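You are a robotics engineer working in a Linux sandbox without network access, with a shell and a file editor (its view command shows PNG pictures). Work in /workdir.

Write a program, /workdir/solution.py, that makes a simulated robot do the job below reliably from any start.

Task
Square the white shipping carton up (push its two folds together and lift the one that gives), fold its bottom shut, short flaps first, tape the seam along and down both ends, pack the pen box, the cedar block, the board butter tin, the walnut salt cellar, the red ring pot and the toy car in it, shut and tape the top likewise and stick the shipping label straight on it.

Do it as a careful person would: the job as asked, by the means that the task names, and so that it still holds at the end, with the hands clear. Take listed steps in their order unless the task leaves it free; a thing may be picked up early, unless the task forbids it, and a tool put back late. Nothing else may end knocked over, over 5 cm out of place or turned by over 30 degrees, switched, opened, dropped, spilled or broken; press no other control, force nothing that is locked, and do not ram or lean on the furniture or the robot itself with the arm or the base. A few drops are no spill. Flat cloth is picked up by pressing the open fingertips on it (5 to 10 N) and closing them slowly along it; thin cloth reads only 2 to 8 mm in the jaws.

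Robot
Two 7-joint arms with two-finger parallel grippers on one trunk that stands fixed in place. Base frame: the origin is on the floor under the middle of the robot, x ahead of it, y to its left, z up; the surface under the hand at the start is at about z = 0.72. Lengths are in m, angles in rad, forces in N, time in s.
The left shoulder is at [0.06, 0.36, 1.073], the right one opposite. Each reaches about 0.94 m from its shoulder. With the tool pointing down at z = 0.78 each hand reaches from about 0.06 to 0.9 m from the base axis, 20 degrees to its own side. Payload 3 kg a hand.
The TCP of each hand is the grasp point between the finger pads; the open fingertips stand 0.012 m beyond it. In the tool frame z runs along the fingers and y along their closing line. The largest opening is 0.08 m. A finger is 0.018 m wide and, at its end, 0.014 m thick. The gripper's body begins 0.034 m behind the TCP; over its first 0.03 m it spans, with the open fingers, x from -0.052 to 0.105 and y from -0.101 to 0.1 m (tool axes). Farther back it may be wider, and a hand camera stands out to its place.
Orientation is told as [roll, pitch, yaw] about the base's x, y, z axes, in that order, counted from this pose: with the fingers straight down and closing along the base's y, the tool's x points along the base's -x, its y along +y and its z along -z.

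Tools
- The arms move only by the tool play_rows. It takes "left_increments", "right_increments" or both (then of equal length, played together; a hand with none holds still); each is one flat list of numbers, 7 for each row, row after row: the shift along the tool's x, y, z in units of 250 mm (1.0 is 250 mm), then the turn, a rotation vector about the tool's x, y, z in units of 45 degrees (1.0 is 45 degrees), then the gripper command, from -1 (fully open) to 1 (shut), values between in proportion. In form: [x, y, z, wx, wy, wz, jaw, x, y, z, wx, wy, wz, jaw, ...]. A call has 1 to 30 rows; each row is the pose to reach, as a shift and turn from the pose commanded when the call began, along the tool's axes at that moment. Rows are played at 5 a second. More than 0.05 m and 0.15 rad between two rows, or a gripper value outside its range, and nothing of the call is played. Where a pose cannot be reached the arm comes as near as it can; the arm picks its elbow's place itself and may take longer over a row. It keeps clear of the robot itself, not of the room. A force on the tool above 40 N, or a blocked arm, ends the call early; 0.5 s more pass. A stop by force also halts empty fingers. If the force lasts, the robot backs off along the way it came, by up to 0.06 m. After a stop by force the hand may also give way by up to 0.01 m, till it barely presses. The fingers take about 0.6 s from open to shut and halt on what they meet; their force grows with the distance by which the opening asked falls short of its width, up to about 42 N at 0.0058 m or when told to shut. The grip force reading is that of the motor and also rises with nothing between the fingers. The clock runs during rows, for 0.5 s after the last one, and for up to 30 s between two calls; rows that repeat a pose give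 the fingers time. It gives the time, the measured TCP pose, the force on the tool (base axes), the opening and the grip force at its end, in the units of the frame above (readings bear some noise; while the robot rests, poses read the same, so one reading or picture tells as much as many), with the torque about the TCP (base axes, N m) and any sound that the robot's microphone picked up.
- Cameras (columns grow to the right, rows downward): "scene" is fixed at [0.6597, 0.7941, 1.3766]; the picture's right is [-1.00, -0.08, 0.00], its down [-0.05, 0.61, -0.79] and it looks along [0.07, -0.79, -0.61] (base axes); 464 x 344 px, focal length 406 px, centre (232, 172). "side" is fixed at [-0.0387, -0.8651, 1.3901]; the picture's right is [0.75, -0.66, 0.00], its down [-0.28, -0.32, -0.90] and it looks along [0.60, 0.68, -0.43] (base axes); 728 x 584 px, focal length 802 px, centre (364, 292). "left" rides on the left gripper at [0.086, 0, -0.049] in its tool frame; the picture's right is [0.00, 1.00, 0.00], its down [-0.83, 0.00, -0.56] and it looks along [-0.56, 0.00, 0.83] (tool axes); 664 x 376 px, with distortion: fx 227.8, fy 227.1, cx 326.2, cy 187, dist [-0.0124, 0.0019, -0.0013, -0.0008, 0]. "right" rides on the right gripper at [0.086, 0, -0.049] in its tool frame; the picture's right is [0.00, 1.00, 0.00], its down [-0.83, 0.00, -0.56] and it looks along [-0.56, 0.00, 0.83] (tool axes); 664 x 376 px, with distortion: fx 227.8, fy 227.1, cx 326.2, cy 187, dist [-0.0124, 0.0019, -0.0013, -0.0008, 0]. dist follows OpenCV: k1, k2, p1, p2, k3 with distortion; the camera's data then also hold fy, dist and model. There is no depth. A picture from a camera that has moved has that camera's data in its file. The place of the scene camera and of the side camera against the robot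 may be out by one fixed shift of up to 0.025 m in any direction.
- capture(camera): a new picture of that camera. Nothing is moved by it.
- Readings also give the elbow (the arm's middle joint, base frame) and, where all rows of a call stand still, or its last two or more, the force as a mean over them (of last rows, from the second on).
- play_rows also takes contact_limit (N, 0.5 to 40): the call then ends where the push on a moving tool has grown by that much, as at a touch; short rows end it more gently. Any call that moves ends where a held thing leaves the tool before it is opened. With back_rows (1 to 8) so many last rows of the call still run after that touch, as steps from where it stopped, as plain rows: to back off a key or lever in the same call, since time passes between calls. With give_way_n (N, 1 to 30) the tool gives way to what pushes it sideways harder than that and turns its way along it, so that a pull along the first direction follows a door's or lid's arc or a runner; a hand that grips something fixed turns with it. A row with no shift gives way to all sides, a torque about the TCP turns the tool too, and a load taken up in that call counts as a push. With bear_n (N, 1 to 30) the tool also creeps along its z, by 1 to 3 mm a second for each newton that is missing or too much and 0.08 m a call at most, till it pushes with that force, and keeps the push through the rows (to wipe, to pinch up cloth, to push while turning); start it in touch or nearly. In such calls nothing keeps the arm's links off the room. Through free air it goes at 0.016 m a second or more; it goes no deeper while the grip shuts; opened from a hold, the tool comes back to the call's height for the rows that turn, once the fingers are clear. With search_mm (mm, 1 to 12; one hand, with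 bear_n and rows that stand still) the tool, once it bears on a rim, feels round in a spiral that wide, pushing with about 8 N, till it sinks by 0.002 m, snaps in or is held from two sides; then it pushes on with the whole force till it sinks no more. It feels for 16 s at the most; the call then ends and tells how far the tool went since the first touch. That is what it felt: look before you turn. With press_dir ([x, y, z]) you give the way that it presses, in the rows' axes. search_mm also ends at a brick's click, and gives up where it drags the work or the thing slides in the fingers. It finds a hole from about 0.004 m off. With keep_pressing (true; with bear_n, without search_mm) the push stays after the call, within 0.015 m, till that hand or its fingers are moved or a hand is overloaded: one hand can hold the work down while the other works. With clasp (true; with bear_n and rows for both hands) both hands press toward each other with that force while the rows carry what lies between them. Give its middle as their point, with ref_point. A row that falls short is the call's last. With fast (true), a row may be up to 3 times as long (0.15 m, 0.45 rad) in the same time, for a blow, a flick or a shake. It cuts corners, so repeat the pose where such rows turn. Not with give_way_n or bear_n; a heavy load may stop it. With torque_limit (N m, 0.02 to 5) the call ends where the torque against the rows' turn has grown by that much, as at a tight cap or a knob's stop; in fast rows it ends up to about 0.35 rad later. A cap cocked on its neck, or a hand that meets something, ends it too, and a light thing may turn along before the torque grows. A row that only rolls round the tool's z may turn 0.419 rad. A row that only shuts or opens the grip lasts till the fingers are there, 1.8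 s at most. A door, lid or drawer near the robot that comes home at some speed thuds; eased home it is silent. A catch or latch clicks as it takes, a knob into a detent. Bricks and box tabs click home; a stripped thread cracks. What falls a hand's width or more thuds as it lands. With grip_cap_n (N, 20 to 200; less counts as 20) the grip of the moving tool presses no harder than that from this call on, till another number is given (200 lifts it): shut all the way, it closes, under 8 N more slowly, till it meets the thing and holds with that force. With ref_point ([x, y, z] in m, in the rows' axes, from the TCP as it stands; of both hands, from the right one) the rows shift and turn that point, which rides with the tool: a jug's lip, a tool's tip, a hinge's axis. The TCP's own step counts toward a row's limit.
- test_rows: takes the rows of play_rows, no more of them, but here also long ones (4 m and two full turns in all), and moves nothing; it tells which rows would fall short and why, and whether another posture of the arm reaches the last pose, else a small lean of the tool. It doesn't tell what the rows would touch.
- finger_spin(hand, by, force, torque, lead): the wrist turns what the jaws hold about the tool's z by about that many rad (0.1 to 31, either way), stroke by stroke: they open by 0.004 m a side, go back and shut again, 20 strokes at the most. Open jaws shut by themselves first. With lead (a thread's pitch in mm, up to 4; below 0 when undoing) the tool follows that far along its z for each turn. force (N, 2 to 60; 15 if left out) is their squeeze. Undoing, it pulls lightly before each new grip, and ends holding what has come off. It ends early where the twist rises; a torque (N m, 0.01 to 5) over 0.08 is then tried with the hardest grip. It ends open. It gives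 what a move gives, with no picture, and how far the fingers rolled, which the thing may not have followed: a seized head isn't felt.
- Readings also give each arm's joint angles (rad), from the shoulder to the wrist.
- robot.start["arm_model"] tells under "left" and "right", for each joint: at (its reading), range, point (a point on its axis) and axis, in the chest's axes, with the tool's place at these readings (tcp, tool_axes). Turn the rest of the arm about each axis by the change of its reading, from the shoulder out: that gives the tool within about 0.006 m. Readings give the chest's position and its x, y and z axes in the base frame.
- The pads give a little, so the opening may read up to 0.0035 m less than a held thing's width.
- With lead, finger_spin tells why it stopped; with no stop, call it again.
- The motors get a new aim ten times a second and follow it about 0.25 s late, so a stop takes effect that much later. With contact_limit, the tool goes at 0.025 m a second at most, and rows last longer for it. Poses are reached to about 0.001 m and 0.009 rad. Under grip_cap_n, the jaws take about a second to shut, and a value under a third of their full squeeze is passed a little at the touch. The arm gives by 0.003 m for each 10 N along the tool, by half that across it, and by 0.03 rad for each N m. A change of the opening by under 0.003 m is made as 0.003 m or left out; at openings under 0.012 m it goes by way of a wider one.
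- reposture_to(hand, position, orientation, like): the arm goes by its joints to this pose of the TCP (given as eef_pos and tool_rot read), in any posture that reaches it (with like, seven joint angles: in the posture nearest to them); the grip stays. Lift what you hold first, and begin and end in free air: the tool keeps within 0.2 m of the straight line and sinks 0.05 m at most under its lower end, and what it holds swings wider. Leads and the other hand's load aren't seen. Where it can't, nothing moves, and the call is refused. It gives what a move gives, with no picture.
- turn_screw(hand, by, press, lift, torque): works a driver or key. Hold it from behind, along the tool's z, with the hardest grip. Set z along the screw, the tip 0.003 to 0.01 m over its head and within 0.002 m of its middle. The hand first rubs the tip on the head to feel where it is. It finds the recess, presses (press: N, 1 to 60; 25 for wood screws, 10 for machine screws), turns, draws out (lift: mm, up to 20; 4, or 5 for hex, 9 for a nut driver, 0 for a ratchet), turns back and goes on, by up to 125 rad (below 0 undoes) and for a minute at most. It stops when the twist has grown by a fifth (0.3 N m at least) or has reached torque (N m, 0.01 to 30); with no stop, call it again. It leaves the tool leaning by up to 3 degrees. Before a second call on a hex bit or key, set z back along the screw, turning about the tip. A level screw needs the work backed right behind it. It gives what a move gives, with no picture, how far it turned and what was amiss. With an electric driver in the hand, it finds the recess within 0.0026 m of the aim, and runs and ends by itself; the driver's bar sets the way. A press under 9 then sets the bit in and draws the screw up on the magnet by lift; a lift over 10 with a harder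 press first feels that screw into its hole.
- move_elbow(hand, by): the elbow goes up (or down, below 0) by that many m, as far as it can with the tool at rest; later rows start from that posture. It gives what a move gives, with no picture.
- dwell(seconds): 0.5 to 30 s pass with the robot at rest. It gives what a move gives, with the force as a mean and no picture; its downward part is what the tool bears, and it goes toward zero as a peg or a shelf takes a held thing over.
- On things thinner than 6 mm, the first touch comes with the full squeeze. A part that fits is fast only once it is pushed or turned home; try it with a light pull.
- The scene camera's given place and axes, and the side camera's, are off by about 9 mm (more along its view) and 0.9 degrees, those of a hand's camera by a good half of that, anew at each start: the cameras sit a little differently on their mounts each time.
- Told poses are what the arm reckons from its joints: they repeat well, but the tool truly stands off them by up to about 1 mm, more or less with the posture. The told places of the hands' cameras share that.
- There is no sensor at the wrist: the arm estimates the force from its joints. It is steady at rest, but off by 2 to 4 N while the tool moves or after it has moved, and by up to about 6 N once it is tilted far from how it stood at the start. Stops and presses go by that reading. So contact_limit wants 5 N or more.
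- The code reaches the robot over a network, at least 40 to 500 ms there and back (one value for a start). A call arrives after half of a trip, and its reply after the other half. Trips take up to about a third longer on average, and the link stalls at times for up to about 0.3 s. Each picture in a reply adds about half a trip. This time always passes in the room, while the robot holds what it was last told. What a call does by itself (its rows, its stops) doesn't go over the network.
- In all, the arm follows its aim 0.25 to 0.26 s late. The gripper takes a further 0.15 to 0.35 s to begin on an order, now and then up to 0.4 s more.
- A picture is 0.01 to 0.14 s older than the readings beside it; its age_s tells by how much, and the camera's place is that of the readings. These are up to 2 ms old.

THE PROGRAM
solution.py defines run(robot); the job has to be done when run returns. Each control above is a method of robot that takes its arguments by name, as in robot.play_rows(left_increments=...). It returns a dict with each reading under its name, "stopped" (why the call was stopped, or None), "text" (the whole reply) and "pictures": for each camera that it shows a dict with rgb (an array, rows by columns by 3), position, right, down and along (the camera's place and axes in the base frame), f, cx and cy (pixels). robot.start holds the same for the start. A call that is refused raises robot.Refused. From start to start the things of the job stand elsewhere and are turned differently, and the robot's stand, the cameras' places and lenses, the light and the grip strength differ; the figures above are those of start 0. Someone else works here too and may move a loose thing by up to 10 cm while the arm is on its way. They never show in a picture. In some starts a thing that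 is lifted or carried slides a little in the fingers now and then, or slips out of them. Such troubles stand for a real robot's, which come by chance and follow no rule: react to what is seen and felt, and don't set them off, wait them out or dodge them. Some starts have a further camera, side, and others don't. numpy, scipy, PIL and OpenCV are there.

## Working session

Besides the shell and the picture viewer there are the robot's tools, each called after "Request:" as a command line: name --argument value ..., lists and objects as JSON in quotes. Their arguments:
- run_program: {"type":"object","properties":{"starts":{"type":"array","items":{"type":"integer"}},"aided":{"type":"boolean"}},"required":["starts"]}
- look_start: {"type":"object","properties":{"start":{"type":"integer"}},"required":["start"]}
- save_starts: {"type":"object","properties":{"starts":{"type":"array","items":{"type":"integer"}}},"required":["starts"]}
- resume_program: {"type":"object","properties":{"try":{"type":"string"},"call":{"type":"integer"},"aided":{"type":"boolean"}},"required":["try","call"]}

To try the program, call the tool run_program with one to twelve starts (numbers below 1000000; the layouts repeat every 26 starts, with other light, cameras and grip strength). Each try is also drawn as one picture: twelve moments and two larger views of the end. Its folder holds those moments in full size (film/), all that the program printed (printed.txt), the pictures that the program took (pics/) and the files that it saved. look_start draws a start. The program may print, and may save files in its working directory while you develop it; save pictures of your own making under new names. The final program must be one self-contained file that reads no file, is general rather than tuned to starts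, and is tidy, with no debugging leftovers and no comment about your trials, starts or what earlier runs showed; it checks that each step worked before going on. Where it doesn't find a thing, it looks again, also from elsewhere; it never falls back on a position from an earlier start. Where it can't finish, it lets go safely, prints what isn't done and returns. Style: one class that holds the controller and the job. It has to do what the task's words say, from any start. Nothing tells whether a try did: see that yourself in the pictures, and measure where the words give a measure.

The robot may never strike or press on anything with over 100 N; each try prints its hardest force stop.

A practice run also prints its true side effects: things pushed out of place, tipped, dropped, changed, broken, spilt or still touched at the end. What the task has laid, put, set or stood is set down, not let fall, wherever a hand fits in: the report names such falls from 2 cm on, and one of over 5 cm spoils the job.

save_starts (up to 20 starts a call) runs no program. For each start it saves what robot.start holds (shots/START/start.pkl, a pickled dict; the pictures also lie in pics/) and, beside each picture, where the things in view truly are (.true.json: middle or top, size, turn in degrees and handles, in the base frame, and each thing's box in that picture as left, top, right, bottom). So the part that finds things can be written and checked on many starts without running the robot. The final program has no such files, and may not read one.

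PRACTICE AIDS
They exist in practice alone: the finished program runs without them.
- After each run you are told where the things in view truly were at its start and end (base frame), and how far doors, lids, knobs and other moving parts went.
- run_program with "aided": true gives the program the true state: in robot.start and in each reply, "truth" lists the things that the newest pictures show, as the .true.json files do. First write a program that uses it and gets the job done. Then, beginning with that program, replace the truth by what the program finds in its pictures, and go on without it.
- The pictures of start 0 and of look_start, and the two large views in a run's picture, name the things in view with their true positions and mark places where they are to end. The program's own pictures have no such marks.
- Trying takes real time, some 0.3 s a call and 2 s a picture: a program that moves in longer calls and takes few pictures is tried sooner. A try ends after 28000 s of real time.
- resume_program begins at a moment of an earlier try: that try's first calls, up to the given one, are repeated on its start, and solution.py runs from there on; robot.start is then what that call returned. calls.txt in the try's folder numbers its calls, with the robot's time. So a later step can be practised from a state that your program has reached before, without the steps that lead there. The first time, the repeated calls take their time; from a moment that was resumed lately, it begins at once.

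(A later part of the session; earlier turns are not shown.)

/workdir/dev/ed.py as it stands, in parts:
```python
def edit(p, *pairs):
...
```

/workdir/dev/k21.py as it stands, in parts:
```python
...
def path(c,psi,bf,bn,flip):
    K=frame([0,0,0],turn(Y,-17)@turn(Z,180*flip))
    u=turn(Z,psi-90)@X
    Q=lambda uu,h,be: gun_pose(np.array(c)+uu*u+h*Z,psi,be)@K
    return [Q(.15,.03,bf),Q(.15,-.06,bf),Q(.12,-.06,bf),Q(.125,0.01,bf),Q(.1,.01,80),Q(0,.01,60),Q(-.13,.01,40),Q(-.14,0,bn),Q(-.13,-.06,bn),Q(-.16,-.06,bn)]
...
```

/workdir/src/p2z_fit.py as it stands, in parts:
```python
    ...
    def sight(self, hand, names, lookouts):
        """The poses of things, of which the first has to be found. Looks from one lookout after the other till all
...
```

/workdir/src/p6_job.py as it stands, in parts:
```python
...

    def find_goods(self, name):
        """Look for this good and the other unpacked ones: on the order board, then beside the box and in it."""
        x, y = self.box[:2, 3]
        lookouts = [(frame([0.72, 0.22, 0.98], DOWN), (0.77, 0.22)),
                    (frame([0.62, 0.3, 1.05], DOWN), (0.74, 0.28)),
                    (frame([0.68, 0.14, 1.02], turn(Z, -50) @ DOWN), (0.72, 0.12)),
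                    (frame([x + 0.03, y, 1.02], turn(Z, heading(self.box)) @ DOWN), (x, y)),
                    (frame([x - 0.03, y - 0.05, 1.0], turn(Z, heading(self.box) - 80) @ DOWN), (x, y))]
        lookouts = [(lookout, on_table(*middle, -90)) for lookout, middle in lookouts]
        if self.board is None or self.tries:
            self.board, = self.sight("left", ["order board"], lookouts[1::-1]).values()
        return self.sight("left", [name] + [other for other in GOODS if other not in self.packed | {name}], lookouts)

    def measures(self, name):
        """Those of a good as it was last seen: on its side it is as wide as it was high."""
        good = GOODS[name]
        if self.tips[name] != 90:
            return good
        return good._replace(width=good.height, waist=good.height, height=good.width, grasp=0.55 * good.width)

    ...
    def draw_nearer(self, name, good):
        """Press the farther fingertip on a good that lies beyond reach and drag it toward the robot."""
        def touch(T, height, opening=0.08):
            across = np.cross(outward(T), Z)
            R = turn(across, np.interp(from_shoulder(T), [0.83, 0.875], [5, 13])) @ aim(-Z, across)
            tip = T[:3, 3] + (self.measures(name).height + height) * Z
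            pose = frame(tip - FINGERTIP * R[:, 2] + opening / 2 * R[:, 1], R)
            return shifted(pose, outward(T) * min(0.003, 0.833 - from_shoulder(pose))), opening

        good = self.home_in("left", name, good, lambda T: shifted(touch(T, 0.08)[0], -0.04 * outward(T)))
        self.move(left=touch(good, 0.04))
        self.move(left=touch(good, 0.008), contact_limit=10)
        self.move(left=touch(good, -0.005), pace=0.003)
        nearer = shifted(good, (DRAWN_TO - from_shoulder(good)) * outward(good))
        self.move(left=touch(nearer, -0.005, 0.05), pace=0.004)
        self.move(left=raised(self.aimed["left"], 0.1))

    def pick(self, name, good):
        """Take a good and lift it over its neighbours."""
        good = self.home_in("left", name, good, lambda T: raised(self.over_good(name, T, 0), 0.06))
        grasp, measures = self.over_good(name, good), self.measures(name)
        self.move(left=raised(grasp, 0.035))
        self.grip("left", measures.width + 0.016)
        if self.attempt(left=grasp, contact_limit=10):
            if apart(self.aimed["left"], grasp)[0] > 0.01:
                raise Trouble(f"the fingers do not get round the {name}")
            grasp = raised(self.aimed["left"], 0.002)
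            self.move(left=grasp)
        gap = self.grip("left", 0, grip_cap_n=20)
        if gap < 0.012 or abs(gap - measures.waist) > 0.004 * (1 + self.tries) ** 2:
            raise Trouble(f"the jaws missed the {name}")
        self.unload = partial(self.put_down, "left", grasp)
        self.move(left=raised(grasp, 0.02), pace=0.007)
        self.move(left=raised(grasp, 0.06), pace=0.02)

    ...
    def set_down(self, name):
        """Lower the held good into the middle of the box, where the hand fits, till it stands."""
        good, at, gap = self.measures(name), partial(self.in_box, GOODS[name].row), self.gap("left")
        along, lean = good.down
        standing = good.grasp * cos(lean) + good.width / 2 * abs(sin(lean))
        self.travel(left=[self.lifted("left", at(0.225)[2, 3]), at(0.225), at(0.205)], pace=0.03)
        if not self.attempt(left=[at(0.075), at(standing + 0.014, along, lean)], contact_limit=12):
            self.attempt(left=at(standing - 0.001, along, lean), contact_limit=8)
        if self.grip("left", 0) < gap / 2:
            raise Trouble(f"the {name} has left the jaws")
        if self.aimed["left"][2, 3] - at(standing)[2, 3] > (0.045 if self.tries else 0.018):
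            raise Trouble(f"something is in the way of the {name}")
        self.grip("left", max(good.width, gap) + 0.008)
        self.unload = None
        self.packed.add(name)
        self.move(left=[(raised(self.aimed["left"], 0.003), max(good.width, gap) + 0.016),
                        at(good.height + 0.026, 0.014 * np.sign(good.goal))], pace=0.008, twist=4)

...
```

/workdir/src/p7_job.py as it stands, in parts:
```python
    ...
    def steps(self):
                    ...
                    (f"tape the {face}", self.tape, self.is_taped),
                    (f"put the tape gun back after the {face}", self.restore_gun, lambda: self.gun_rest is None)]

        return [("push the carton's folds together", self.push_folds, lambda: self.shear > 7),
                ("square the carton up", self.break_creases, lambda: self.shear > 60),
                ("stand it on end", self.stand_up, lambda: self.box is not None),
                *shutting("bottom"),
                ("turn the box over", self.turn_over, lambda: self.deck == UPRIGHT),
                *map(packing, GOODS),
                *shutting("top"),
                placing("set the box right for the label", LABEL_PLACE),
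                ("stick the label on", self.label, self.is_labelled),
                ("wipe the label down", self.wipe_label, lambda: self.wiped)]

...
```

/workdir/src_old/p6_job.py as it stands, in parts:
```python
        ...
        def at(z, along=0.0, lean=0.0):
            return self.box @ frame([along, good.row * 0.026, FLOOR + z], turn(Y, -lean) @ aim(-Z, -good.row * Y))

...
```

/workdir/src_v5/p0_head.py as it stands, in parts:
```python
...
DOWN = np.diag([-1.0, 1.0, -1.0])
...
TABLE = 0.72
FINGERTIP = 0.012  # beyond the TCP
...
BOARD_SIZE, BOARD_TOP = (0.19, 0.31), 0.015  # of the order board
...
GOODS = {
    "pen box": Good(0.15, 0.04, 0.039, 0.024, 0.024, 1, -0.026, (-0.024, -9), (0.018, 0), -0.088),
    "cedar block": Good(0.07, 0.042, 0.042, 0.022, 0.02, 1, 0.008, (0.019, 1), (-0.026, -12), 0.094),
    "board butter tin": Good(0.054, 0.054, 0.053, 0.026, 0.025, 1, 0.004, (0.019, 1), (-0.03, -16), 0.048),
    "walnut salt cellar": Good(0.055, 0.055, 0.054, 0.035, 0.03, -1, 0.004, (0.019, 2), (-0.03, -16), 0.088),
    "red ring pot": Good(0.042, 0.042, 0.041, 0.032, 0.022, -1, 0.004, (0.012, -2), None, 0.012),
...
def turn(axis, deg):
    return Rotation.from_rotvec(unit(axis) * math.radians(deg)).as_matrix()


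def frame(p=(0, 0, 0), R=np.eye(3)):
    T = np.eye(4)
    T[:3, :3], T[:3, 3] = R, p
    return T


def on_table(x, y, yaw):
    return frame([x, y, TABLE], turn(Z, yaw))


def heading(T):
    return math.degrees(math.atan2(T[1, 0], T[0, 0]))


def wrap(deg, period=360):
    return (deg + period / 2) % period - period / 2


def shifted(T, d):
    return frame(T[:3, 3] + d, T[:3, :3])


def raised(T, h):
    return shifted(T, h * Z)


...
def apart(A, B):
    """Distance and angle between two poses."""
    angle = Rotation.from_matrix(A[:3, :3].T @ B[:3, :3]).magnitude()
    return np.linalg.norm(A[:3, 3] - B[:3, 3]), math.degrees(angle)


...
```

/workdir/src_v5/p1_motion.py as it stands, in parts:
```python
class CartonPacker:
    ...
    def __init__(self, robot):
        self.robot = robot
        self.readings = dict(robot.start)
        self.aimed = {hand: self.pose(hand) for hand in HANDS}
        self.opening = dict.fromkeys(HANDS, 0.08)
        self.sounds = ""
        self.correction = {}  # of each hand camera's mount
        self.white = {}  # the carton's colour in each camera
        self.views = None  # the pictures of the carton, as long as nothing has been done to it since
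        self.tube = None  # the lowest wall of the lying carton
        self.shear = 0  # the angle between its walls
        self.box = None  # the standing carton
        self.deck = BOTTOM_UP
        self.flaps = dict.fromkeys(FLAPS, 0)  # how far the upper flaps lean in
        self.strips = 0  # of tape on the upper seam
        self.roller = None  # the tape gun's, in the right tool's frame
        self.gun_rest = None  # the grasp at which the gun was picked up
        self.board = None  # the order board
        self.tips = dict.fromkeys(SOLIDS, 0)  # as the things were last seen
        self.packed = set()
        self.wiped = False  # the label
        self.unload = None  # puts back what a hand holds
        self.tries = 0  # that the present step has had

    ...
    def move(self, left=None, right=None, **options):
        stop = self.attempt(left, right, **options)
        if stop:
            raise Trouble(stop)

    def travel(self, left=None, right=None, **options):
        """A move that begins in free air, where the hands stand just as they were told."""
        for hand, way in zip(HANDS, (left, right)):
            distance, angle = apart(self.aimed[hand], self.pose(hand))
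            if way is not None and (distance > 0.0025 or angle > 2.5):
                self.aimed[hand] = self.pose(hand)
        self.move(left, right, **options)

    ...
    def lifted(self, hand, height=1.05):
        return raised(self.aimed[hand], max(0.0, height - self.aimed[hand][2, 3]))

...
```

```bash
cd /workdir && python3 - <<'E'
import sys; sys.path.insert(0,'dev')
from ed import edit
edit("p6_job.py",
(('''    def find_goods(self, name):''','''    def measures('''),'''    def lookouts(self):
        """Where the left hand looks for goods from: over the order board, then beside the box and over it."""
        x, y = self.box[:2, 3]
        lookouts = [(frame([0.72, 0.22, 0.98], DOWN), (0.77, 0.22)),
                    (frame([0.62, 0.3, 1.05], DOWN), (0.74, 0.28)),
                    (frame([0.68, 0.14, 1.02], turn(Z, -50) @ DOWN), (0.72, 0.12)),
                    (frame([x + 0.03, y, 1.02], turn(Z, heading(self.box)) @ DOWN), (x, y)),
                    (frame([x - 0.03, y - 0.05, 1.0], turn(Z, heading(self.box) - 80) @ DOWN), (x, y))]
        return [(lookout, on_table(*middle, -90)) for lookout, middle in lookouts]

    def find_board(self):
        board, = self.sight("left", ["order board"], self.lookouts()[1::-1]).values()
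        self.board = on_table(*board[:2, 3], wrap(heading(board) + 90, 180) - 90)

    def find_goods(self, name):
        """The poses of this good and of the other unpacked ones."""
        if self.board is None or self.board_rest is not None or self.tries:
            self.find_board()
        others = [other for other in GOODS if other not in self.packed | {name}]
        return self.sight("left", [name] + others, self.lookouts())

'''),
('''        self.move(left=touch(good, 0.04))
''','''        if good[2, 3] < TABLE + BOARD_TOP / 2 and self.board_rest is None:  # it may push the board ahead of it
            self.board_rest = self.board
        self.move(left=touch(good, 0.04))
'''),
('''    def pick(self, name, good):''','''    def restore_board(self):
        """Press the open fingertips on the empty order board and slide it back to where it was."""
        self.find_board()
        distance, angle = apart(self.board, self.board_rest)
        if distance < 0.02 and angle < 10:
            self.board_rest = None
            return
        press = frame([0, -0.04, BOARD_TOP + FINGERTIP - 0.005], turn(Z, 180) @ DOWN)
        self.travel(left=raised(self.board @ press, 0.025))
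        self.move(left=[self.board @ press, self.board_rest @ press], pace=0.004, twist=2)
        self.move(left=raised(self.aimed["left"], 0.05))

    def pick(self, name, good):'''),
('''        """Lower the held good into the middle of the box, where the hand fits, till it stands."""
''','''        """Carry the held good low to the box, lift it over the flap and lower it in the middle, where the hand fits."""
'''),
('''        self.travel(left=[self.lifted("left", at(0.225)[2, 3]), at(0.225), at(0.205)], pace=0.03)
''','''        low, beside = self.lifted("left", at(0.1)[2, 3]), shifted(at(0.225), 0.19 * self.box[:3, 1])
        self.travel(left=[low, raised(beside, low[2, 3] - beside[2, 3]), beside, at(0.225), at(0.205)], pace=0.03)
'''))
edit("p1_motion.py" if "self.board = None" in open("/workdir/src/p1_motion.py").read() else "p0_head.py",
('''        self.board = None  # the order board
''','''        self.board = None  # the order board
        self.board_rest = None  # where it lay before a good was dragged against it
'''))
edit("p7_job.py",
('''                *map(packing, GOODS),
''','''                *map(packing, GOODS),
                ("put the order board back", self.restore_board, lambda: self.board_rest is None),
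'''))
E
awk 'length>120 {print FILENAME":"FNR": "$0}' src/p*.py; timeout 500 python3 dev/fake.py 2>&1 | sed -n '/pack the pen/,/top.s first short/p'; awk '/^== 11/,/^== 12/' runs/078_start84/log.txt | grep "spot order\|spot pen" | cut -c1-110 | awk 'NR>8' | uniq | tail -22;  grep -n "^== " runs/078_start84/log.txt | tail -5
```

```text
== pack the pen box
  pick board butter tin -90 lean 3.8
aside board butter tin [0.7   0.386 0.745]
  pick walnut salt cellar -90 lean 5.7
aside walnut salt cellar [0.795 0.394 0.75 ]
  drag pen box
  pick pen box -93 lean 6.9
== pack the cedar block
  pick cedar block -97 lean 0.0
== pack the board butter tin
  pick board butter tin -90 lean 0.0
== pack the walnut salt cellar
  pick walnut salt cellar -90 lean 0.0
== pack the red ring pot
  pick red ring pot -90 lean 0.0
== pack the toy car
  pick toy car -90 lean 0.0
== put the order board back
== fold the top's first short flap
   spot order board 0.79 [0.7362 0.2245 0.72  ] 84.8 tip0 ([0.739, 0.222, 0.727], -95.0, 0)
   spot pen box 0.84 [0.9328 0.2485 0.72  ] -81.7 tip0 ([0.933, 0.246, 0.739], -82.0, 158)
   spot pen box 0.87 [0.9322 0.2471 0.72  ] -81.7 tip0 ([0.933, 0.246, 0.739], -82.0, 158)
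   spot order board 0.79 [0.7115 0.2275 0.72  ] 85.5 tip0 None
   spot pen box 0.96 [0.929  0.2478 0.72  ] -82.5 tip0 None
   spot pen box 0.96 [0.929  0.2456 0.72  ] -82.5 tip0 None
   spot order board 0.81 [0.6853 0.2305 0.72  ] -94.8 tip0 None
   spot pen box 0.97 [0.929  0.2478 0.72  ] -82.5 tip0 None
   spot pen box 0.97 [0.929  0.2463 0.72  ] -82.5 tip0 None
   spot order board 0.81 [0.659  0.2313 0.72  ] -94.0 tip0 None
   spot pen box 0.96 [0.9283 0.2478 0.72  ] -82.5 tip0 None
   spot pen box 0.97 [0.9291 0.2463 0.72  ] -82.5 tip0 None
   spot order board 0.79 [0.6538 0.2312 0.72  ] -93.2 tip0 ([0.654, 0.23, 0.727], -94.0, 0)
   spot pen box 0.97 [0.8712 0.2538 0.72  ] -84.0 tip0 ([0.873, 0.253, 0.732], -84.0, 180)
   spot order board 0.8 [0.6544 0.2313 0.72  ] -93.2 tip0 ([0.654, 0.23, 0.727], -94.0, 0)
   spot pen box 0.97 [0.8705 0.2545 0.72  ] -83.2 tip0 ([0.873, 0.253, 0.732], -84.0, 180)
   spot pen box 0.98 [0.8713 0.2505 0.72  ] -83.2 tip0 ([0.873, 0.253, 0.732], -84.0, 180)
205:== 11 pack the pen box call=215 t=453 real=715
455:== 12 pack the cedar block call=413 t=786 real=1140
497:== 13 pack the board butter tin call=448 t=856 real=1230
575:== 14 pack the walnut salt cellar call=516 t=971 real=1373
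743:== end call=667 t=1193 real=1626
```

```bash
cd /workdir && python3 build.py -r 78:84 14 -l 17 -c "self.board_rest = on_table(0.7362, 0.2245, -95.2)"
```

```text
resume 078_start84 call 516
```

Request:
resume_program --try "078_start84" --call 516 --aided true

```text
start 84: the program ran to its end; ended at 1258 s after 160 calls; force stops 0; side effects: none; picture: runs/079_start84/film.png
truly, at the start (base frame, m): white shipping carton middle [0.724, -0.068, 0.722], turned -90.0 degrees; pen box middle [0.86, 0.211, 0.747], turned -94.0 degrees; white shipping carton inside top [0.679, -0.068, 0.808], turned -90.0 degrees; cedar block middle [0.69, 0.183, 0.746], turned -98.0 degrees; board butter tin middle [0.783, 0.266, 0.748], turned -95.0 degrees; walnut salt cellar middle [0.774, 0.173, 0.753], turned -95.0 degrees; red ring pot middle [0.699, 0.276, 0.752], turned -95.0 degrees; toy car middle [0.619, 0.234, 0.752], turned -91.0 degrees; shipping label middle [0.927, -0.315, 0.795], turned -89.0 degrees; white shipping carton back bottom flap middle [0.629, -0.238, 0.732], turned to 0.0 degrees (shut 90.0, open 0.0); order board middle [0.739, 0.222, 0.727], turned -95.0 degrees; white shipping carton right bottom flap middle [0.633, -0.273, 0.725], turned to -0.0 degrees (shut 90.0, open 0.0); white shipping carton front bottom flap middle [0.63, -0.068, 0.722], turned to 0.0 degrees (shut 90.0, open 0.0); white shipping carton left bottom flap middle [0.634, -0.033, 0.729], turned to 0.0 degrees (shut 90.0, open 0.0); white shipping carton back wall middle [0.723, -0.238, 0.732], turned to 178.0 degrees (shut 90.0, open 0.0); white shipping carton right wall middle [0.723, -0.273, 0.725], turned to 2.0 degrees (shut 90.0, open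 0.0)
truly, at the end (base frame, m): white shipping carton middle [0.643, -0.158, 0.772], turned 169.0 degrees; pen box middle [0.577, -0.064, 0.739], turned -86.0 degrees; white shipping carton inside top [0.659, -0.073, 0.728], turned 169.0 degrees; cedar block middle [0.762, -0.058, 0.738], turned -99.0 degrees; board butter tin middle [0.715, -0.05, 0.74], turned -25.0 degrees; walnut salt cellar middle [0.737, -0.117, 0.746], turned -145.0 degrees; red ring pot middle [0.663, -0.104, 0.741], turned -159.0 degrees; toy car middle [0.636, -0.041, 0.743], turned -101.0 degrees; shipping label middle [0.927, -0.315, 0.795], turned -89.0 degrees; white shipping carton front top flap middle [0.643, -0.158, 0.866], turned to 0.1 degrees (shut 90.0, open 0.0); white shipping carton back top flap middle [0.675, 0.013, 0.866], turned to -0.7 degrees (shut 90.0, open 0.0); white shipping carton right top flap middle [0.54, -0.05, 0.862], turned to 0.7 degrees (shut 90.0, open 0.0); order board middle [0.72, 0.225, 0.727], turned -95.0 degrees; white shipping carton back wall middle [0.675, 0.013, 0.772], turned to 90.2 degrees (shut 90.0, open 0.0); red tape gun middle [0.79, -0.454, 0.749], turned -1.0 degrees; white shipping carton right wall middle [0.54, -0.05, 0.772], turned to 89.8 degrees (shut 90.0, open 0.0)
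truly, parts that move: white shipping carton back bottom flap turns from 90 (shut) to 0 (open) degrees: 0 at the start, -0.7 to 90.3 on the way, 90.1 at the end; white shipping carton right bottom flap turns from 90 (shut) to 0 (open) degrees: -0 at the start, -0 to 124.1 on the way, 89.8 at the end; white shipping carton front bottom flap turns from 90 (shut) to 0 (open) degrees: 0 at the start, -1.8 to 90.3 on the way, 90.1 at the end; white shipping carton left bottom flap turns from 90 (shut) to 0 (open) degrees: 0 at the start, -0.2 to 123.1 on the way, 89.8 at the end; white shipping carton back wall turns from 90 (shut) to 0 (open) degrees: 178 at the start, 45.1 to 178 on the way, 90.2 at the end; white shipping carton right wall turns from 90 (shut) to 0 (open) degrees: 2 at the start, 2 to 134.9 on the way, 89.8 at the end; white shipping carton left wall turns from 90 (shut) to 0 (open) degrees: 2 at the start, 2 to 90.5 on the way, 89.8 at the end; white shipping carton right top flap turns from 90 (shut) to 0 (open) degrees: -0 at the start, -0 to 0.7 on the way, 0.7 at the end
While trying to pack the red ring pot: stopped in row 4 (left hand): the held thing left the tool; the commanded pose is now the measured one
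-- 15 pack the red ring pot: 2 tries, call 624
-- 17 put the order board back: 2 tries, call 675
The job is done.
== end call=676 t=1258 real=316
```

```bash
cd /workdir && awk '/^== 17/,0' runs/079_start84/log.txt | grep "restore_board\|spot order\|STOP" | cut -c1-170; awk '/^== 14/,/^== 17/' runs/079_start84/log.txt | grep "set_down:13[0-9][0-9]\|STOP" | cut -c1-130 | awk 'NR<=12'
```

```text
   spot order board 0.96 [0.6544 0.2312 0.72  ] -93.2 tip0 ([0.654, 0.23, 0.727], -94.0, 0)
[660 1228s] restore_board:1299 | l [0.615,0.234,0.768] e[0.1,0.4,0.5] F[-1,1,1] g0.0800 
[661 1235s] restore_board:1300 | l [0.696,0.228,0.747] e[0.1,-0.6,4.9] F[-5,0,12] g0.0800 
[662 1236s] restore_board:1301 | l [0.696,0.228,0.792] e[-0.0,-0.1,0.1] F[-1,2,-1] g0.0800 
   spot order board 0.97 [0.7168 0.226  0.72  ] -94.8 tip0 ([0.72, 0.225, 0.727], -95.0, 0)
[542 1012s] set_down:1332 | l [0.658,-0.101,0.933] e[0.1,-0.8,0.3] F[-2,2,1] g0.0531 
[543 1019s] set_down:1333 | l [0.677,-0.103,0.772] e[0.1,0.1,0.1] F[-2,0,2] g0.0531 
[544 1020s] set_down:1334 | l [0.677,-0.104,0.759] e[0.4,-0.5,1.3] F[0,1,4] g0.0531 
[545 1022s] set_down:1335 | l [0.677,-0.104,0.759] e[0.4,-0.4,1.2] F[1,1,5] g0.0531 
[546 1023s] set_down:1339 | l [0.676,-0.103,0.757] e[-0.3,0.3,-0.1] F[-1,0,2] g0.0630 
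[547 1024s] set_down:1342 | l [0.672,-0.102,0.788] e[-0.1,0.0,-0.5] F[-2,1,1] g0.0710 
[580 1081s] set_down:1332 | l [0.629,0.235,0.827] e[0.0,0.0,0.0] F[-1,1,1] g0.0355 
   STOP 580 stopped in row 4 (left hand): the held thing left the tool; the commanded pose is now the measured one 
[613 1134s] set_down:1332 | l [0.658,-0.1,0.933] e[0.4,-0.2,0.4] F[-1,2,2] g0.0406 
[614 1142s] set_down:1333 | l [0.669,-0.102,0.765] e[-0.4,0.5,0.4] F[-2,1,1] g0.0406 
[615 1143s] set_down:1334 | l [0.669,-0.102,0.749] e[-0.6,-0.1,-0.4] F[-2,2,1] g0.0406 
[616 1144s] set_down:1335 | l [0.669,-0.102,0.749] e[-0.4,-0.2,-0.2] F[-2,2,1] g0.0406 
```

```bash
cd /workdir && awk '/^== 14/,0' runs/079_start84/log.txt | grep "^   true" | cut -c1-60 | uniq; rm -rf src_v5 && cp -r src src_v5 && python3 build.py
```

```text
   true [ 0.6635 -0.0755] -10 [0.4, -1.4, -0.7, 0.7] box [-0
   true [ 0.659  -0.0725] -11 [0.1, -1.4, -0.7, 0.7] box [-0
```

Request:
run_program --starts '[104,105,106,107,108,109,110,111,112,113,114,115]' --aided true

```text
start 104: the program ran to its end; ended at 1441 s after 767 calls; force stops 0; side effects: none; picture: runs/080_start104/film.png
truly, at the start (base frame, m): white shipping carton middle [0.688, -0.039, 0.722], turned -82.0 degrees; pen box middle [0.887, 0.225, 0.747], turned -89.0 degrees; white shipping carton inside top [0.644, -0.045, 0.808], turned -82.0 degrees; cedar block middle [0.72, 0.181, 0.746], turned -93.0 degrees; board butter tin middle [0.805, 0.273, 0.748], turned -90.0 degrees; walnut salt cellar middle [0.805, 0.179, 0.753], turned -90.0 degrees; red ring pot middle [0.72, 0.275, 0.752], turned -90.0 degrees; toy car middle [0.645, 0.225, 0.752], turned -86.0 degrees; shipping label middle [0.928, -0.304, 0.795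], turned -91.0 degrees; white shipping carton back bottom flap middle [0.619, -0.22, 0.732], turned to 0.0 degrees (shut 90.0, open 0.0); white shipping carton right bottom flap middle [0.628, -0.255, 0.725], turned to -0.0 degrees (shut 90.0, open 0.0); white shipping carton back wall middle [0.712, -0.207, 0.732], turned to 178.0 degrees (shut 90.0, open 0.0); white shipping carton right wall middle [0.717, -0.242, 0.725], turned to 2.0 degrees (shut 90.0, open 0.0); white shipping carton front bottom flap middle [0.595, -0.052, 0.722], turned to 0.0 degrees (shut 90.0, open 0.0); white shipping carton left bottom flap middle [0.594, -0.017, 0.729], turned to 0.0 degrees (shut 90.0, open 0.0); white shipping carton back top flap middle [0.805, -0.194, 0.732], turned to 0.0 degrees (shut 90.0, open 0.0)
truly, at the end (base frame, m): white shipping carton middle [0.677, -0.086, 0.772], turned -176.0 degrees; pen box middle [0.586, -0.012, 0.739], turned -74.0 degrees; white shipping carton inside top [0.671, 0.001, 0.728], turned -176.0 degrees; cedar block middle [0.767, 0.042, 0.738], turned -86.0 degrees; board butter tin middle [0.72, 0.03, 0.74], turned -85.0 degrees; walnut salt cellar middle [0.759, -0.023, 0.746], turned -131.0 degrees; red ring pot middle [0.684, -0.028, 0.741], turned -86.0 degrees; toy car middle [0.642, 0.023, 0.743], turned -84.0 degrees; shipping label middle [0.661, 0.042, 0.825], turned -86.0 degrees; white shipping carton back top flap middle [0.668, 0.044, 0.823], turned to 90.2 degrees (shut 90.0, open 0.0); white shipping carton back wall middle [0.665, 0.087, 0.772], turned to 90.2 degrees (shut 90.0, open 0.0); white shipping carton right top flap middle [0.593, -0.005, 0.819], turned to 89.9 degrees (shut 90.0, open 0.0); white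 shipping carton right wall middle [0.549, -0.008, 0.772], turned to 89.8 degrees (shut 90.0, open 0.0); red tape gun middle [0.758, -0.462, 0.749], turned 3.0 degrees; order board middle [0.765, 0.225, 0.727], turned -90.0 degrees; white shipping carton front top flap middle [0.674, -0.043, 0.823], turned to 90.2 degrees (shut 90.0, open 0.0)
truly, parts that move: white shipping carton back bottom flap turns from 90 (shut) to 0 (open) degrees: 0 at the start, -0.9 to 90.3 on the way, 90 at the end; white shipping carton right bottom flap turns from 90 (shut) to 0 (open) degrees: -0 at the start, -0 to 124.2 on the way, 89.7 at the end; white shipping carton back wall turns from 90 (shut) to 0 (open) degrees: 178 at the start, 45.1 to 178 on the way, 90.2 at the end; white shipping carton right wall turns from 90 (shut) to 0 (open) degrees: 2 at the start, 2 to 134.9 on the way, 89.8 at the end; white shipping carton front bottom flap turns from 90 (shut) to 0 (open) degrees: 0 at the start, -2.2 to 90.3 on the way, 90 at the end; white shipping carton left bottom flap turns from 90 (shut) to 0 (open) degrees: 0 at the start, -0.3 to 124.7 on the way, 89.7 at the end; white shipping carton back top flap turns from 90 (shut) to 0 (open) degrees: 0 at the start, -0.1 to 90.3 on the way, 90.2 at the end; white shipping carton left wall turns from 90 (shut) to 0 (open) degrees: 2 at the start, 2 to 91.3 on the way, 89.8 at the end
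While trying to tape the bottom: the roller does not meet the box
-- 8 tape the bottom: 3 tries, call 278
While trying to pack the walnut salt cellar: the walnut salt cellar is not where it was seen
-- 14 pack the walnut salt cellar: 2 tries, call 449
HEARD 490 pack the toy car thud
While trying to pack the toy car: stopped in row 11 (left hand): the held thing left the tool; the commanded pose is now the measured one
-- 16 pack the toy car: 2 tries, call 581
The job is done.
== end call=767 t=1441 real=2197

start 105: the program ran to its end; ended at 1324 s after 622 calls; force stops 0; side effects: none; picture: runs/080_start105/film.png
truly, at the start (base frame, m): white shipping carton middle [0.728, -0.021, 0.722], turned -104.0 degrees; pen box middle [0.925, 0.225, 0.747], turned -89.0 degrees; white shipping carton inside top [0.685, -0.01, 0.808], turned -104.0 degrees; cedar block middle [0.758, 0.182, 0.746], turned -93.0 degrees; board butter tin middle [0.843, 0.273, 0.748], turned -90.0 degrees; walnut salt cellar middle [0.843, 0.179, 0.753], turned -90.0 degrees; red ring pot middle [0.758, 0.276, 0.752], turned -90.0 degrees; toy car middle [0.683, 0.227, 0.752], turned -86.0 degrees; shipping label middle [0.926, -0.286, 0.795], turned -102.0 degrees; white shipping carton back bottom flap middle [0.596, -0.162, 0.732], turned to 0.0 degrees (shut 90.0, open 0.0); white shipping carton back wall middle [0.687, -0.185, 0.732], turned to 178.0 degrees (shut 90.0, open 0.0); white shipping carton right bottom flap middle [0.591, -0.197, 0.725], turned to -0.0 degrees (shut 90.0, open 0.0); white shipping carton left bottom flap middle [0.65, 0.036, 0.729], turned to 0.0 degrees (shut 90.0, open 0.0); order board middle [0.803, 0.226, 0.727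], turned -90.0 degrees; white shipping carton back top flap middle [0.778, -0.208, 0.732], turned to 0.0 degrees (shut 90.0, open 0.0); white shipping carton front bottom flap middle [0.637, 0.002, 0.722], turned to 0.0 degrees (shut 90.0, open 0.0)
truly, at the end (base frame, m): white shipping carton middle [0.676, -0.086, 0.772], turned -175.0 degrees; pen box middle [0.584, -0.014, 0.739], turned -72.0 degrees; white shipping carton inside top [0.668, 0.0, 0.728], turned -175.0 degrees; cedar block middle [0.763, 0.043, 0.738], turned -84.0 degrees; board butter tin middle [0.705, 0.032, 0.74], turned -91.0 degrees; walnut salt cellar middle [0.755, -0.022, 0.746], turned -76.0 degrees; red ring pot middle [0.681, -0.029, 0.741], turned -85.0 degrees; toy car middle [0.638, 0.023, 0.743], turned -85.0 degrees; shipping label middle [0.657, 0.04, 0.825], turned -85.0 degrees; white shipping carton back top flap middle [0.663, 0.044, 0.823], turned to 90.1 degrees (shut 90.0, open 0.0); white shipping carton back wall middle [0.659, 0.087, 0.772], turned to 90.2 degrees (shut 90.0, open 0.0); white shipping carton right top flap middle [0.589, -0.007, 0.819], turned to 89.9 degrees (shut 90.0, open 0.0); white shipping carton right wall middle [0.546, -0.011, 0.772], turned to 89.8 degrees (shut 90.0, open 0.0); red tape gun middle [0.768, -0.483, 0.749], turned -8.0 degrees; white shipping carton left top flap middle [0.746, 0.008, 0.819], turned to 89.9 degrees (shut 90.0, open 0.0); white shipping carton front top flap middle [0.672, -0.043, 0.823], turned to 90.1 degrees (shut 90.0, open 0.0)
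truly, parts that move: white shipping carton back bottom flap turns from 90 (shut) to 0 (open) degrees: 0 at the start, -0.6 to 90.3 on the way, 90 at the end; white shipping carton back wall turns from 90 (shut) to 0 (open) degrees: 178 at the start, 45.1 to 178 on the way, 90.2 at the end; white shipping carton right bottom flap turns from 90 (shut) to 0 (open) degrees: -0 at the start, -0 to 124.4 on the way, 89.7 at the end; white shipping carton left bottom flap turns from 90 (shut) to 0 (open) degrees: 0 at the start, -0.1 to 123.3 on the way, 89.7 at the end; white shipping carton back top flap turns from 90 (shut) to 0 (open) degrees: 0 at the start, 0 to 90.3 on the way, 90.1 at the end; white shipping carton front bottom flap turns from 90 (shut) to 0 (open) degrees: 0 at the start, -0.4 to 90.3 on the way, 90 at the end; white shipping carton left wall turns from 90 (shut) to 0 (open) degrees: 2 at the start, 2 to 90.7 on the way, 89.8 at the end; white shipping carton right wall turns from 90 (shut) to 0 (open) degrees: 2 at the start, 2 to 134.9 on the way, 89.8 at the end
The job is done.
== end call=622 t=1324 real=1978

start 106: the program ran to its end; ended at 1224 s after 595 calls; force stops 0; side effects: none; picture: runs/080_start106/film.png
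truly, at the start (base frame, m): white shipping carton middle [0.719, -0.033, 0.722], turned -90.0 degrees; pen box middle [0.887, 0.225, 0.747], turned -89.0 degrees; white shipping carton inside top [0.674, -0.033, 0.808], turned -90.0 degrees; cedar block middle [0.72, 0.181, 0.746], turned -93.0 degrees; board butter tin middle [0.805, 0.273, 0.748], turned -90.0 degrees; walnut salt cellar middle [0.805, 0.179, 0.753], turned -90.0 degrees; red ring pot middle [0.72, 0.275, 0.752], turned -90.0 degrees; toy car middle [0.645, 0.225, 0.752], turned -86.0 degrees; shipping label middle [0.941, -0.307, 0.795], turned -88.0 degrees; white shipping carton back bottom flap middle [0.625, -0.203, 0.732], turned to 0.0 degrees (shut 90.0, open 0.0); white shipping carton right bottom flap middle [0.629, -0.238, 0.725], turned to -0.0 degrees (shut 90.0, open 0.0); white shipping carton back wall middle [0.719, -0.202, 0.732], turned to 178.0 degrees (shut 90.0, open 0.0); white shipping carton right wall middle [0.719, -0.238, 0.725], turned to 2.0 degrees (shut 90.0, open 0.0); white shipping carton front bottom flap middle [0.625, -0.033, 0.722], turned to 0.0 degrees (shut 90.0, open 0.0); order board middle [0.765, 0.225, 0.727], turned -90.0 degrees; white shipping carton left bottom flap middle [0.629, 0.002, 0.729], turned to 0.0 degrees (shut 90.0, open 0.0)
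truly, at the end (base frame, m): white shipping carton middle [0.678, -0.086, 0.772], turned -175.0 degrees; pen box middle [0.587, -0.013, 0.739], turned -73.0 degrees; white shipping carton inside top [0.671, 0.0, 0.728], turned -175.0 degrees; cedar block middle [0.766, 0.042, 0.738], turned -84.0 degrees; board butter tin middle [0.719, 0.029, 0.74], turned -92.0 degrees; walnut salt cellar middle [0.757, -0.025, 0.746], turned -131.0 degrees; red ring pot middle [0.684, -0.03, 0.741], turned -86.0 degrees; toy car middle [0.642, 0.023, 0.743], turned -86.0 degrees; shipping label middle [0.662, 0.041, 0.825], turned -85.0 degrees; white shipping carton back top flap middle [0.667, 0.044, 0.823], turned to 90.2 degrees (shut 90.0, open 0.0); white shipping carton back wall middle [0.663, 0.087, 0.772], turned to 90.2 degrees (shut 90.0, open 0.0); white shipping carton right top flap middle [0.592, -0.006, 0.819], turned to 89.9 degrees (shut 90.0, open 0.0); white shipping carton right wall middle [0.549, -0.01, 0.772], turned to 89.8 degrees (shut 90.0, open 0.0); order board middle [0.765, 0.225, 0.727], turned -90.0 degrees; white shipping carton front top flap middle [0.675, -0.043, 0.823], turned to 90.1 degrees (shut 90.0, open 0.0); white shipping carton left top flap middle [0.749, 0.007, 0.819], turned to 89.9 degrees (shut 90.0, open 0.0)
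truly, parts that move: white shipping carton back bottom flap turns from 90 (shut) to 0 (open) degrees: 0 at the start, -0.2 to 90.3 on the way, 90 at the end; white shipping carton right bottom flap turns from 90 (shut) to 0 (open) degrees: -0 at the start, -0 to 123.6 on the way, 89.7 at the end; white shipping carton back wall turns from 90 (shut) to 0 (open) degrees: 178 at the start, 45 to 178 on the way, 90.2 at the end; white shipping carton right wall turns from 90 (shut) to 0 (open) degrees: 2 at the start, 2 to 135 on the way, 89.8 at the end; white shipping carton front bottom flap turns from 90 (shut) to 0 (open) degrees: 0 at the start, -2 to 90.3 on the way, 90 at the end; white shipping carton left bottom flap turns from 90 (shut) to 0 (open) degrees: 0 at the start, -0.4 to 122.5 on the way, 89.7 at the end; white shipping carton left wall turns from 90 (shut) to 0 (open) degrees: 2 at the start, 2 to 90.1 on the way, 89.8 at the end; white shipping carton right top flap turns from 90 (shut) to 0 (open) degrees: -0 at the start, -0 to 122.2 on the way, 89.9 at the end
The job is done.
== end call=595 t=1224 real=1897

start 107: the program ran to its end; ended at 1161 s after 622 calls; force stops 0; side effects: none; picture: runs/080_start107/film.png
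truly, at the start (base frame, m): white shipping carton middle [0.686, -0.066, 0.722], turned -79.0 degrees; pen box middle [0.908, 0.206, 0.747], turned -97.0 degrees; white shipping carton inside top [0.642, -0.074, 0.808], turned -79.0 degrees; cedar block middle [0.736, 0.185, 0.746], turned -101.0 degrees; board butter tin middle [0.833, 0.265, 0.748], turned -98.0 degrees; walnut salt cellar middle [0.82, 0.172, 0.753], turned -98.0 degrees; red ring pot middle [0.749, 0.278, 0.752], turned -98.0 degrees; toy car middle [0.668, 0.239, 0.752], turned -94.0 degrees; shipping label middle [0.952, -0.303, 0.795], turned -85.0 degrees; white shipping carton back bottom flap middle [0.625, -0.25, 0.732], turned to 0.0 degrees (shut 90.0, open 0.0); white shipping carton right bottom flap middle [0.635, -0.284, 0.725], turned to -0.0 degrees (shut 90.0, open 0.0); white shipping carton back wall middle [0.717, -0.233, 0.732], turned to 178.0 degrees (shut 90.0, open 0.0); white shipping carton right wall middle [0.724, -0.267, 0.725], turned to 2.0 degrees (shut 90.0, open 0.0); white shipping carton front bottom flap middle [0.594, -0.083, 0.722], turned to 0.0 degrees (shut 90.0, open 0.0); white shipping carton left bottom flap middle [0.591, -0.048, 0.729], turned to 0.0 degrees (shut 90.0, open 0.0); white shipping carton back top flap middle [0.81, -0.215, 0.732], turned to 0.0 degrees (shut 90.0, open 0.0)
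truly, at the end (base frame, m): white shipping carton middle [0.675, -0.086, 0.772], turned -175.0 degrees; pen box middle [0.596, -0.014, 0.739], turned -61.0 degrees; white shipping carton inside top [0.667, 0.0, 0.728], turned -175.0 degrees; cedar block middle [0.762, 0.041, 0.738], turned -84.0 degrees; board butter tin middle [0.713, 0.028, 0.74], turned -98.0 degrees; walnut salt cellar middle [0.756, -0.022, 0.746], turned -94.0 degrees; red ring pot middle [0.681, -0.028, 0.741], turned -93.0 degrees; toy car middle [0.642, 0.018, 0.743], turned -81.0 degrees; shipping label middle [0.656, 0.042, 0.825], turned -84.0 degrees; white shipping carton back top flap middle [0.662, 0.044, 0.823], turned to 90.2 degrees (shut 90.0, open 0.0); white shipping carton back wall middle [0.658, 0.087, 0.772], turned to 90.2 degrees (shut 90.0, open 0.0); white shipping carton right top flap middle [0.588, -0.007, 0.819], turned to 89.9 degrees (shut 90.0, open 0.0); white shipping carton right wall middle [0.545, -0.011, 0.772], turned to 89.8 degrees (shut 90.0, open 0.0); red tape gun middle [0.765, -0.465, 0.749], turned 6.0 degrees; white shipping carton left top flap middle [0.745, 0.008, 0.819], turned to 89.9 degrees (shut 90.0, open 0.0); white shipping carton front top flap middle [0.671, -0.043, 0.823], turned to 90.0 degrees (shut 90.0, open 0.0)
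truly, parts that move: white shipping carton back bottom flap turns from 90 (shut) to 0 (open) degrees: 0 at the start, -0.2 to 90.3 on the way, 90 at the end; white shipping carton right bottom flap turns from 90 (shut) to 0 (open) degrees: -0 at the start, -0 to 124 on the way, 89.7 at the end; white shipping carton back wall turns from 90 (shut) to 0 (open) degrees: 178 at the start, 45 to 178 on the way, 90.2 at the end; white shipping carton right wall turns from 90 (shut) to 0 (open) degrees: 2 at the start, 2 to 135 on the way, 89.8 at the end; white shipping carton front bottom flap turns from 90 (shut) to 0 (open) degrees: 0 at the start, -1.2 to 90.3 on the way, 90 at the end; white shipping carton left bottom flap turns from 90 (shut) to 0 (open) degrees: 0 at the start, -0.3 to 123 on the way, 89.7 at the end; white shipping carton back top flap turns from 90 (shut) to 0 (open) degrees: 0 at the start, 0 to 90.3 on the way, 90.2 at the end; white shipping carton left wall turns from 90 (shut) to 0 (open) degrees: 2 at the start, 2 to 91.4 on the way, 89.8 at the end
The job is done.
== end call=622 t=1161 real=1804

start 108: the program ran to its end; ended at 1135 s after 574 calls; force stops 0; side effects: none; picture: runs/080_start108/film.png
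truly, at the start (base frame, m): white shipping carton middle [0.721, -0.053, 0.722], turned -92.0 degrees; pen box middle [0.887, 0.225, 0.747], turned -89.0 degrees; white shipping carton inside top [0.677, -0.051, 0.808], turned -92.0 degrees; cedar block middle [0.72, 0.181, 0.746], turned -93.0 degrees; board butter tin middle [0.805, 0.273, 0.748], turned -90.0 degrees; walnut salt cellar middle [0.805, 0.179, 0.753], turned -90.0 degrees; red ring pot middle [0.72, 0.275, 0.752], turned -90.0 degrees; toy car middle [0.645, 0.225, 0.752], turned -86.0 degrees; shipping label middle [0.951, -0.301, 0.795], turned -86.0 degrees; white shipping carton back bottom flap middle [0.621, -0.218, 0.732], turned to 0.0 degrees (shut 90.0, open 0.0); white shipping carton right bottom flap middle [0.623, -0.254, 0.725], turned to -0.0 degrees (shut 90.0, open 0.0); white shipping carton front bottom flap middle [0.628, -0.049, 0.722], turned to 0.0 degrees (shut 90.0, open 0.0); white shipping carton left bottom flap middle [0.633, -0.014, 0.729], turned to 0.0 degrees (shut 90.0, open 0.0); white shipping carton back wall middle [0.714, -0.222, 0.732], turned to 178.0 degrees (shut 90.0, open 0.0); white shipping carton right wall middle [0.713, -0.258, 0.725], turned to 2.0 degrees (shut 90.0, open 0.0); order board middle [0.765, 0.225, 0.727], turned -90.0 degrees
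truly, at the end (base frame, m): white shipping carton middle [0.678, -0.087, 0.772], turned -176.0 degrees; pen box middle [0.591, -0.014, 0.739], turned -71.0 degrees; white shipping carton inside top [0.671, 0.0, 0.728], turned -176.0 degrees; cedar block middle [0.768, 0.041, 0.738], turned -86.0 degrees; board butter tin middle [0.714, 0.029, 0.74], turned -91.0 degrees; walnut salt cellar middle [0.759, -0.026, 0.746], turned -86.0 degrees; red ring pot middle [0.684, -0.031, 0.741], turned -86.0 degrees; toy car middle [0.642, 0.02, 0.743], turned -86.0 degrees; shipping label middle [0.662, 0.042, 0.825], turned -86.0 degrees; white shipping carton back top flap middle [0.668, 0.043, 0.823], turned to 90.1 degrees (shut 90.0, open 0.0); white shipping carton back wall middle [0.665, 0.086, 0.772], turned to 90.2 degrees (shut 90.0, open 0.0); white shipping carton right top flap middle [0.593, -0.006, 0.819], turned to 89.9 degrees (shut 90.0, open 0.0); white shipping carton right wall middle [0.55, -0.009, 0.772], turned to 89.8 degrees (shut 90.0, open 0.0); order board middle [0.765, 0.225, 0.727], turned -90.0 degrees; white shipping carton front top flap middle [0.675, -0.044, 0.823], turned to 90.1 degrees (shut 90.0, open 0.0); white shipping carton left top flap middle [0.75, 0.005, 0.819], turned to 89.9 degrees (shut 90.0, open 0.0)
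truly, parts that move: white shipping carton back bottom flap turns from 90 (shut) to 0 (open) degrees: 0 at the start, -0.3 to 90.3 on the way, 90 at the end; white shipping carton right bottom flap turns from 90 (shut) to 0 (open) degrees: -0 at the start, -0 to 123.9 on the way, 89.7 at the end; white shipping carton front bottom flap turns from 90 (shut) to 0 (open) degrees: 0 at the start, -2.7 to 90.3 on the way, 90 at the end; white shipping carton left bottom flap turns from 90 (shut) to 0 (open) degrees: 0 at the start, -0.3 to 122.8 on the way, 89.7 at the end; white shipping carton back wall turns from 90 (shut) to 0 (open) degrees: 178 at the start, 45.1 to 178 on the way, 90.2 at the end; white shipping carton right wall turns from 90 (shut) to 0 (open) degrees: 2 at the start, 2 to 134.9 on the way, 89.8 at the end; white shipping carton left wall turns from 90 (shut) to 0 (open) degrees: 2 at the start, 2 to 91.5 on the way, 89.8 at the end; white shipping carton right top flap turns from 90 (shut) to 0 (open) degrees: -0 at the start, -0 to 122.4 on the way, 89.9 at the end
The job is done.
== end call=574 t=1135 real=1727

start 109: the program ran to its end; ended at 1337 s after 712 calls; force stops 0; side effects: red ring pot was let fall 3 cm into its place; picture: runs/080_start109/film.png
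truly, at the start (base frame, m): white shipping carton middle [0.683, -0.055, 0.722], turned -77.0 degrees; pen box middle [0.929, 0.218, 0.747], turned -93.0 degrees; white shipping carton inside top [0.639, -0.066, 0.808], turned -77.0 degrees; cedar block middle [0.759, 0.184, 0.746], turned -97.0 degrees; board butter tin middle [0.85, 0.271, 0.748], turned -94.0 degrees; walnut salt cellar middle [0.844, 0.177, 0.753], turned -94.0 degrees; red ring pot middle [0.765, 0.278, 0.752], turned -94.0 degrees; toy car middle [0.687, 0.233, 0.752], turned -90.0 degrees; shipping label middle [0.933, -0.254, 0.795], turned -111.0 degrees; white shipping carton back bottom flap middle [0.63, -0.242, 0.732], turned to 0.0 degrees (shut 90.0, open 0.0); white shipping carton right bottom flap middle [0.641, -0.275, 0.725], turned to -0.0 degrees (shut 90.0, open 0.0); order board middle [0.807, 0.225, 0.727], turned -94.0 degrees; white shipping carton back wall middle [0.721, -0.221, 0.732], turned to 178.0 degrees (shut 90.0, open 0.0); white shipping carton right wall middle [0.729, -0.255, 0.725], turned to 2.0 degrees (shut 90.0, open 0.0); white shipping carton back top flap middle [0.812, -0.2, 0.732], turned to 0.0 degrees (shut 90.0, open 0.0); white shipping carton front bottom flap middle [0.591, -0.077, 0.722], turned to 0.0 degrees (shut 90.0, open 0.0)
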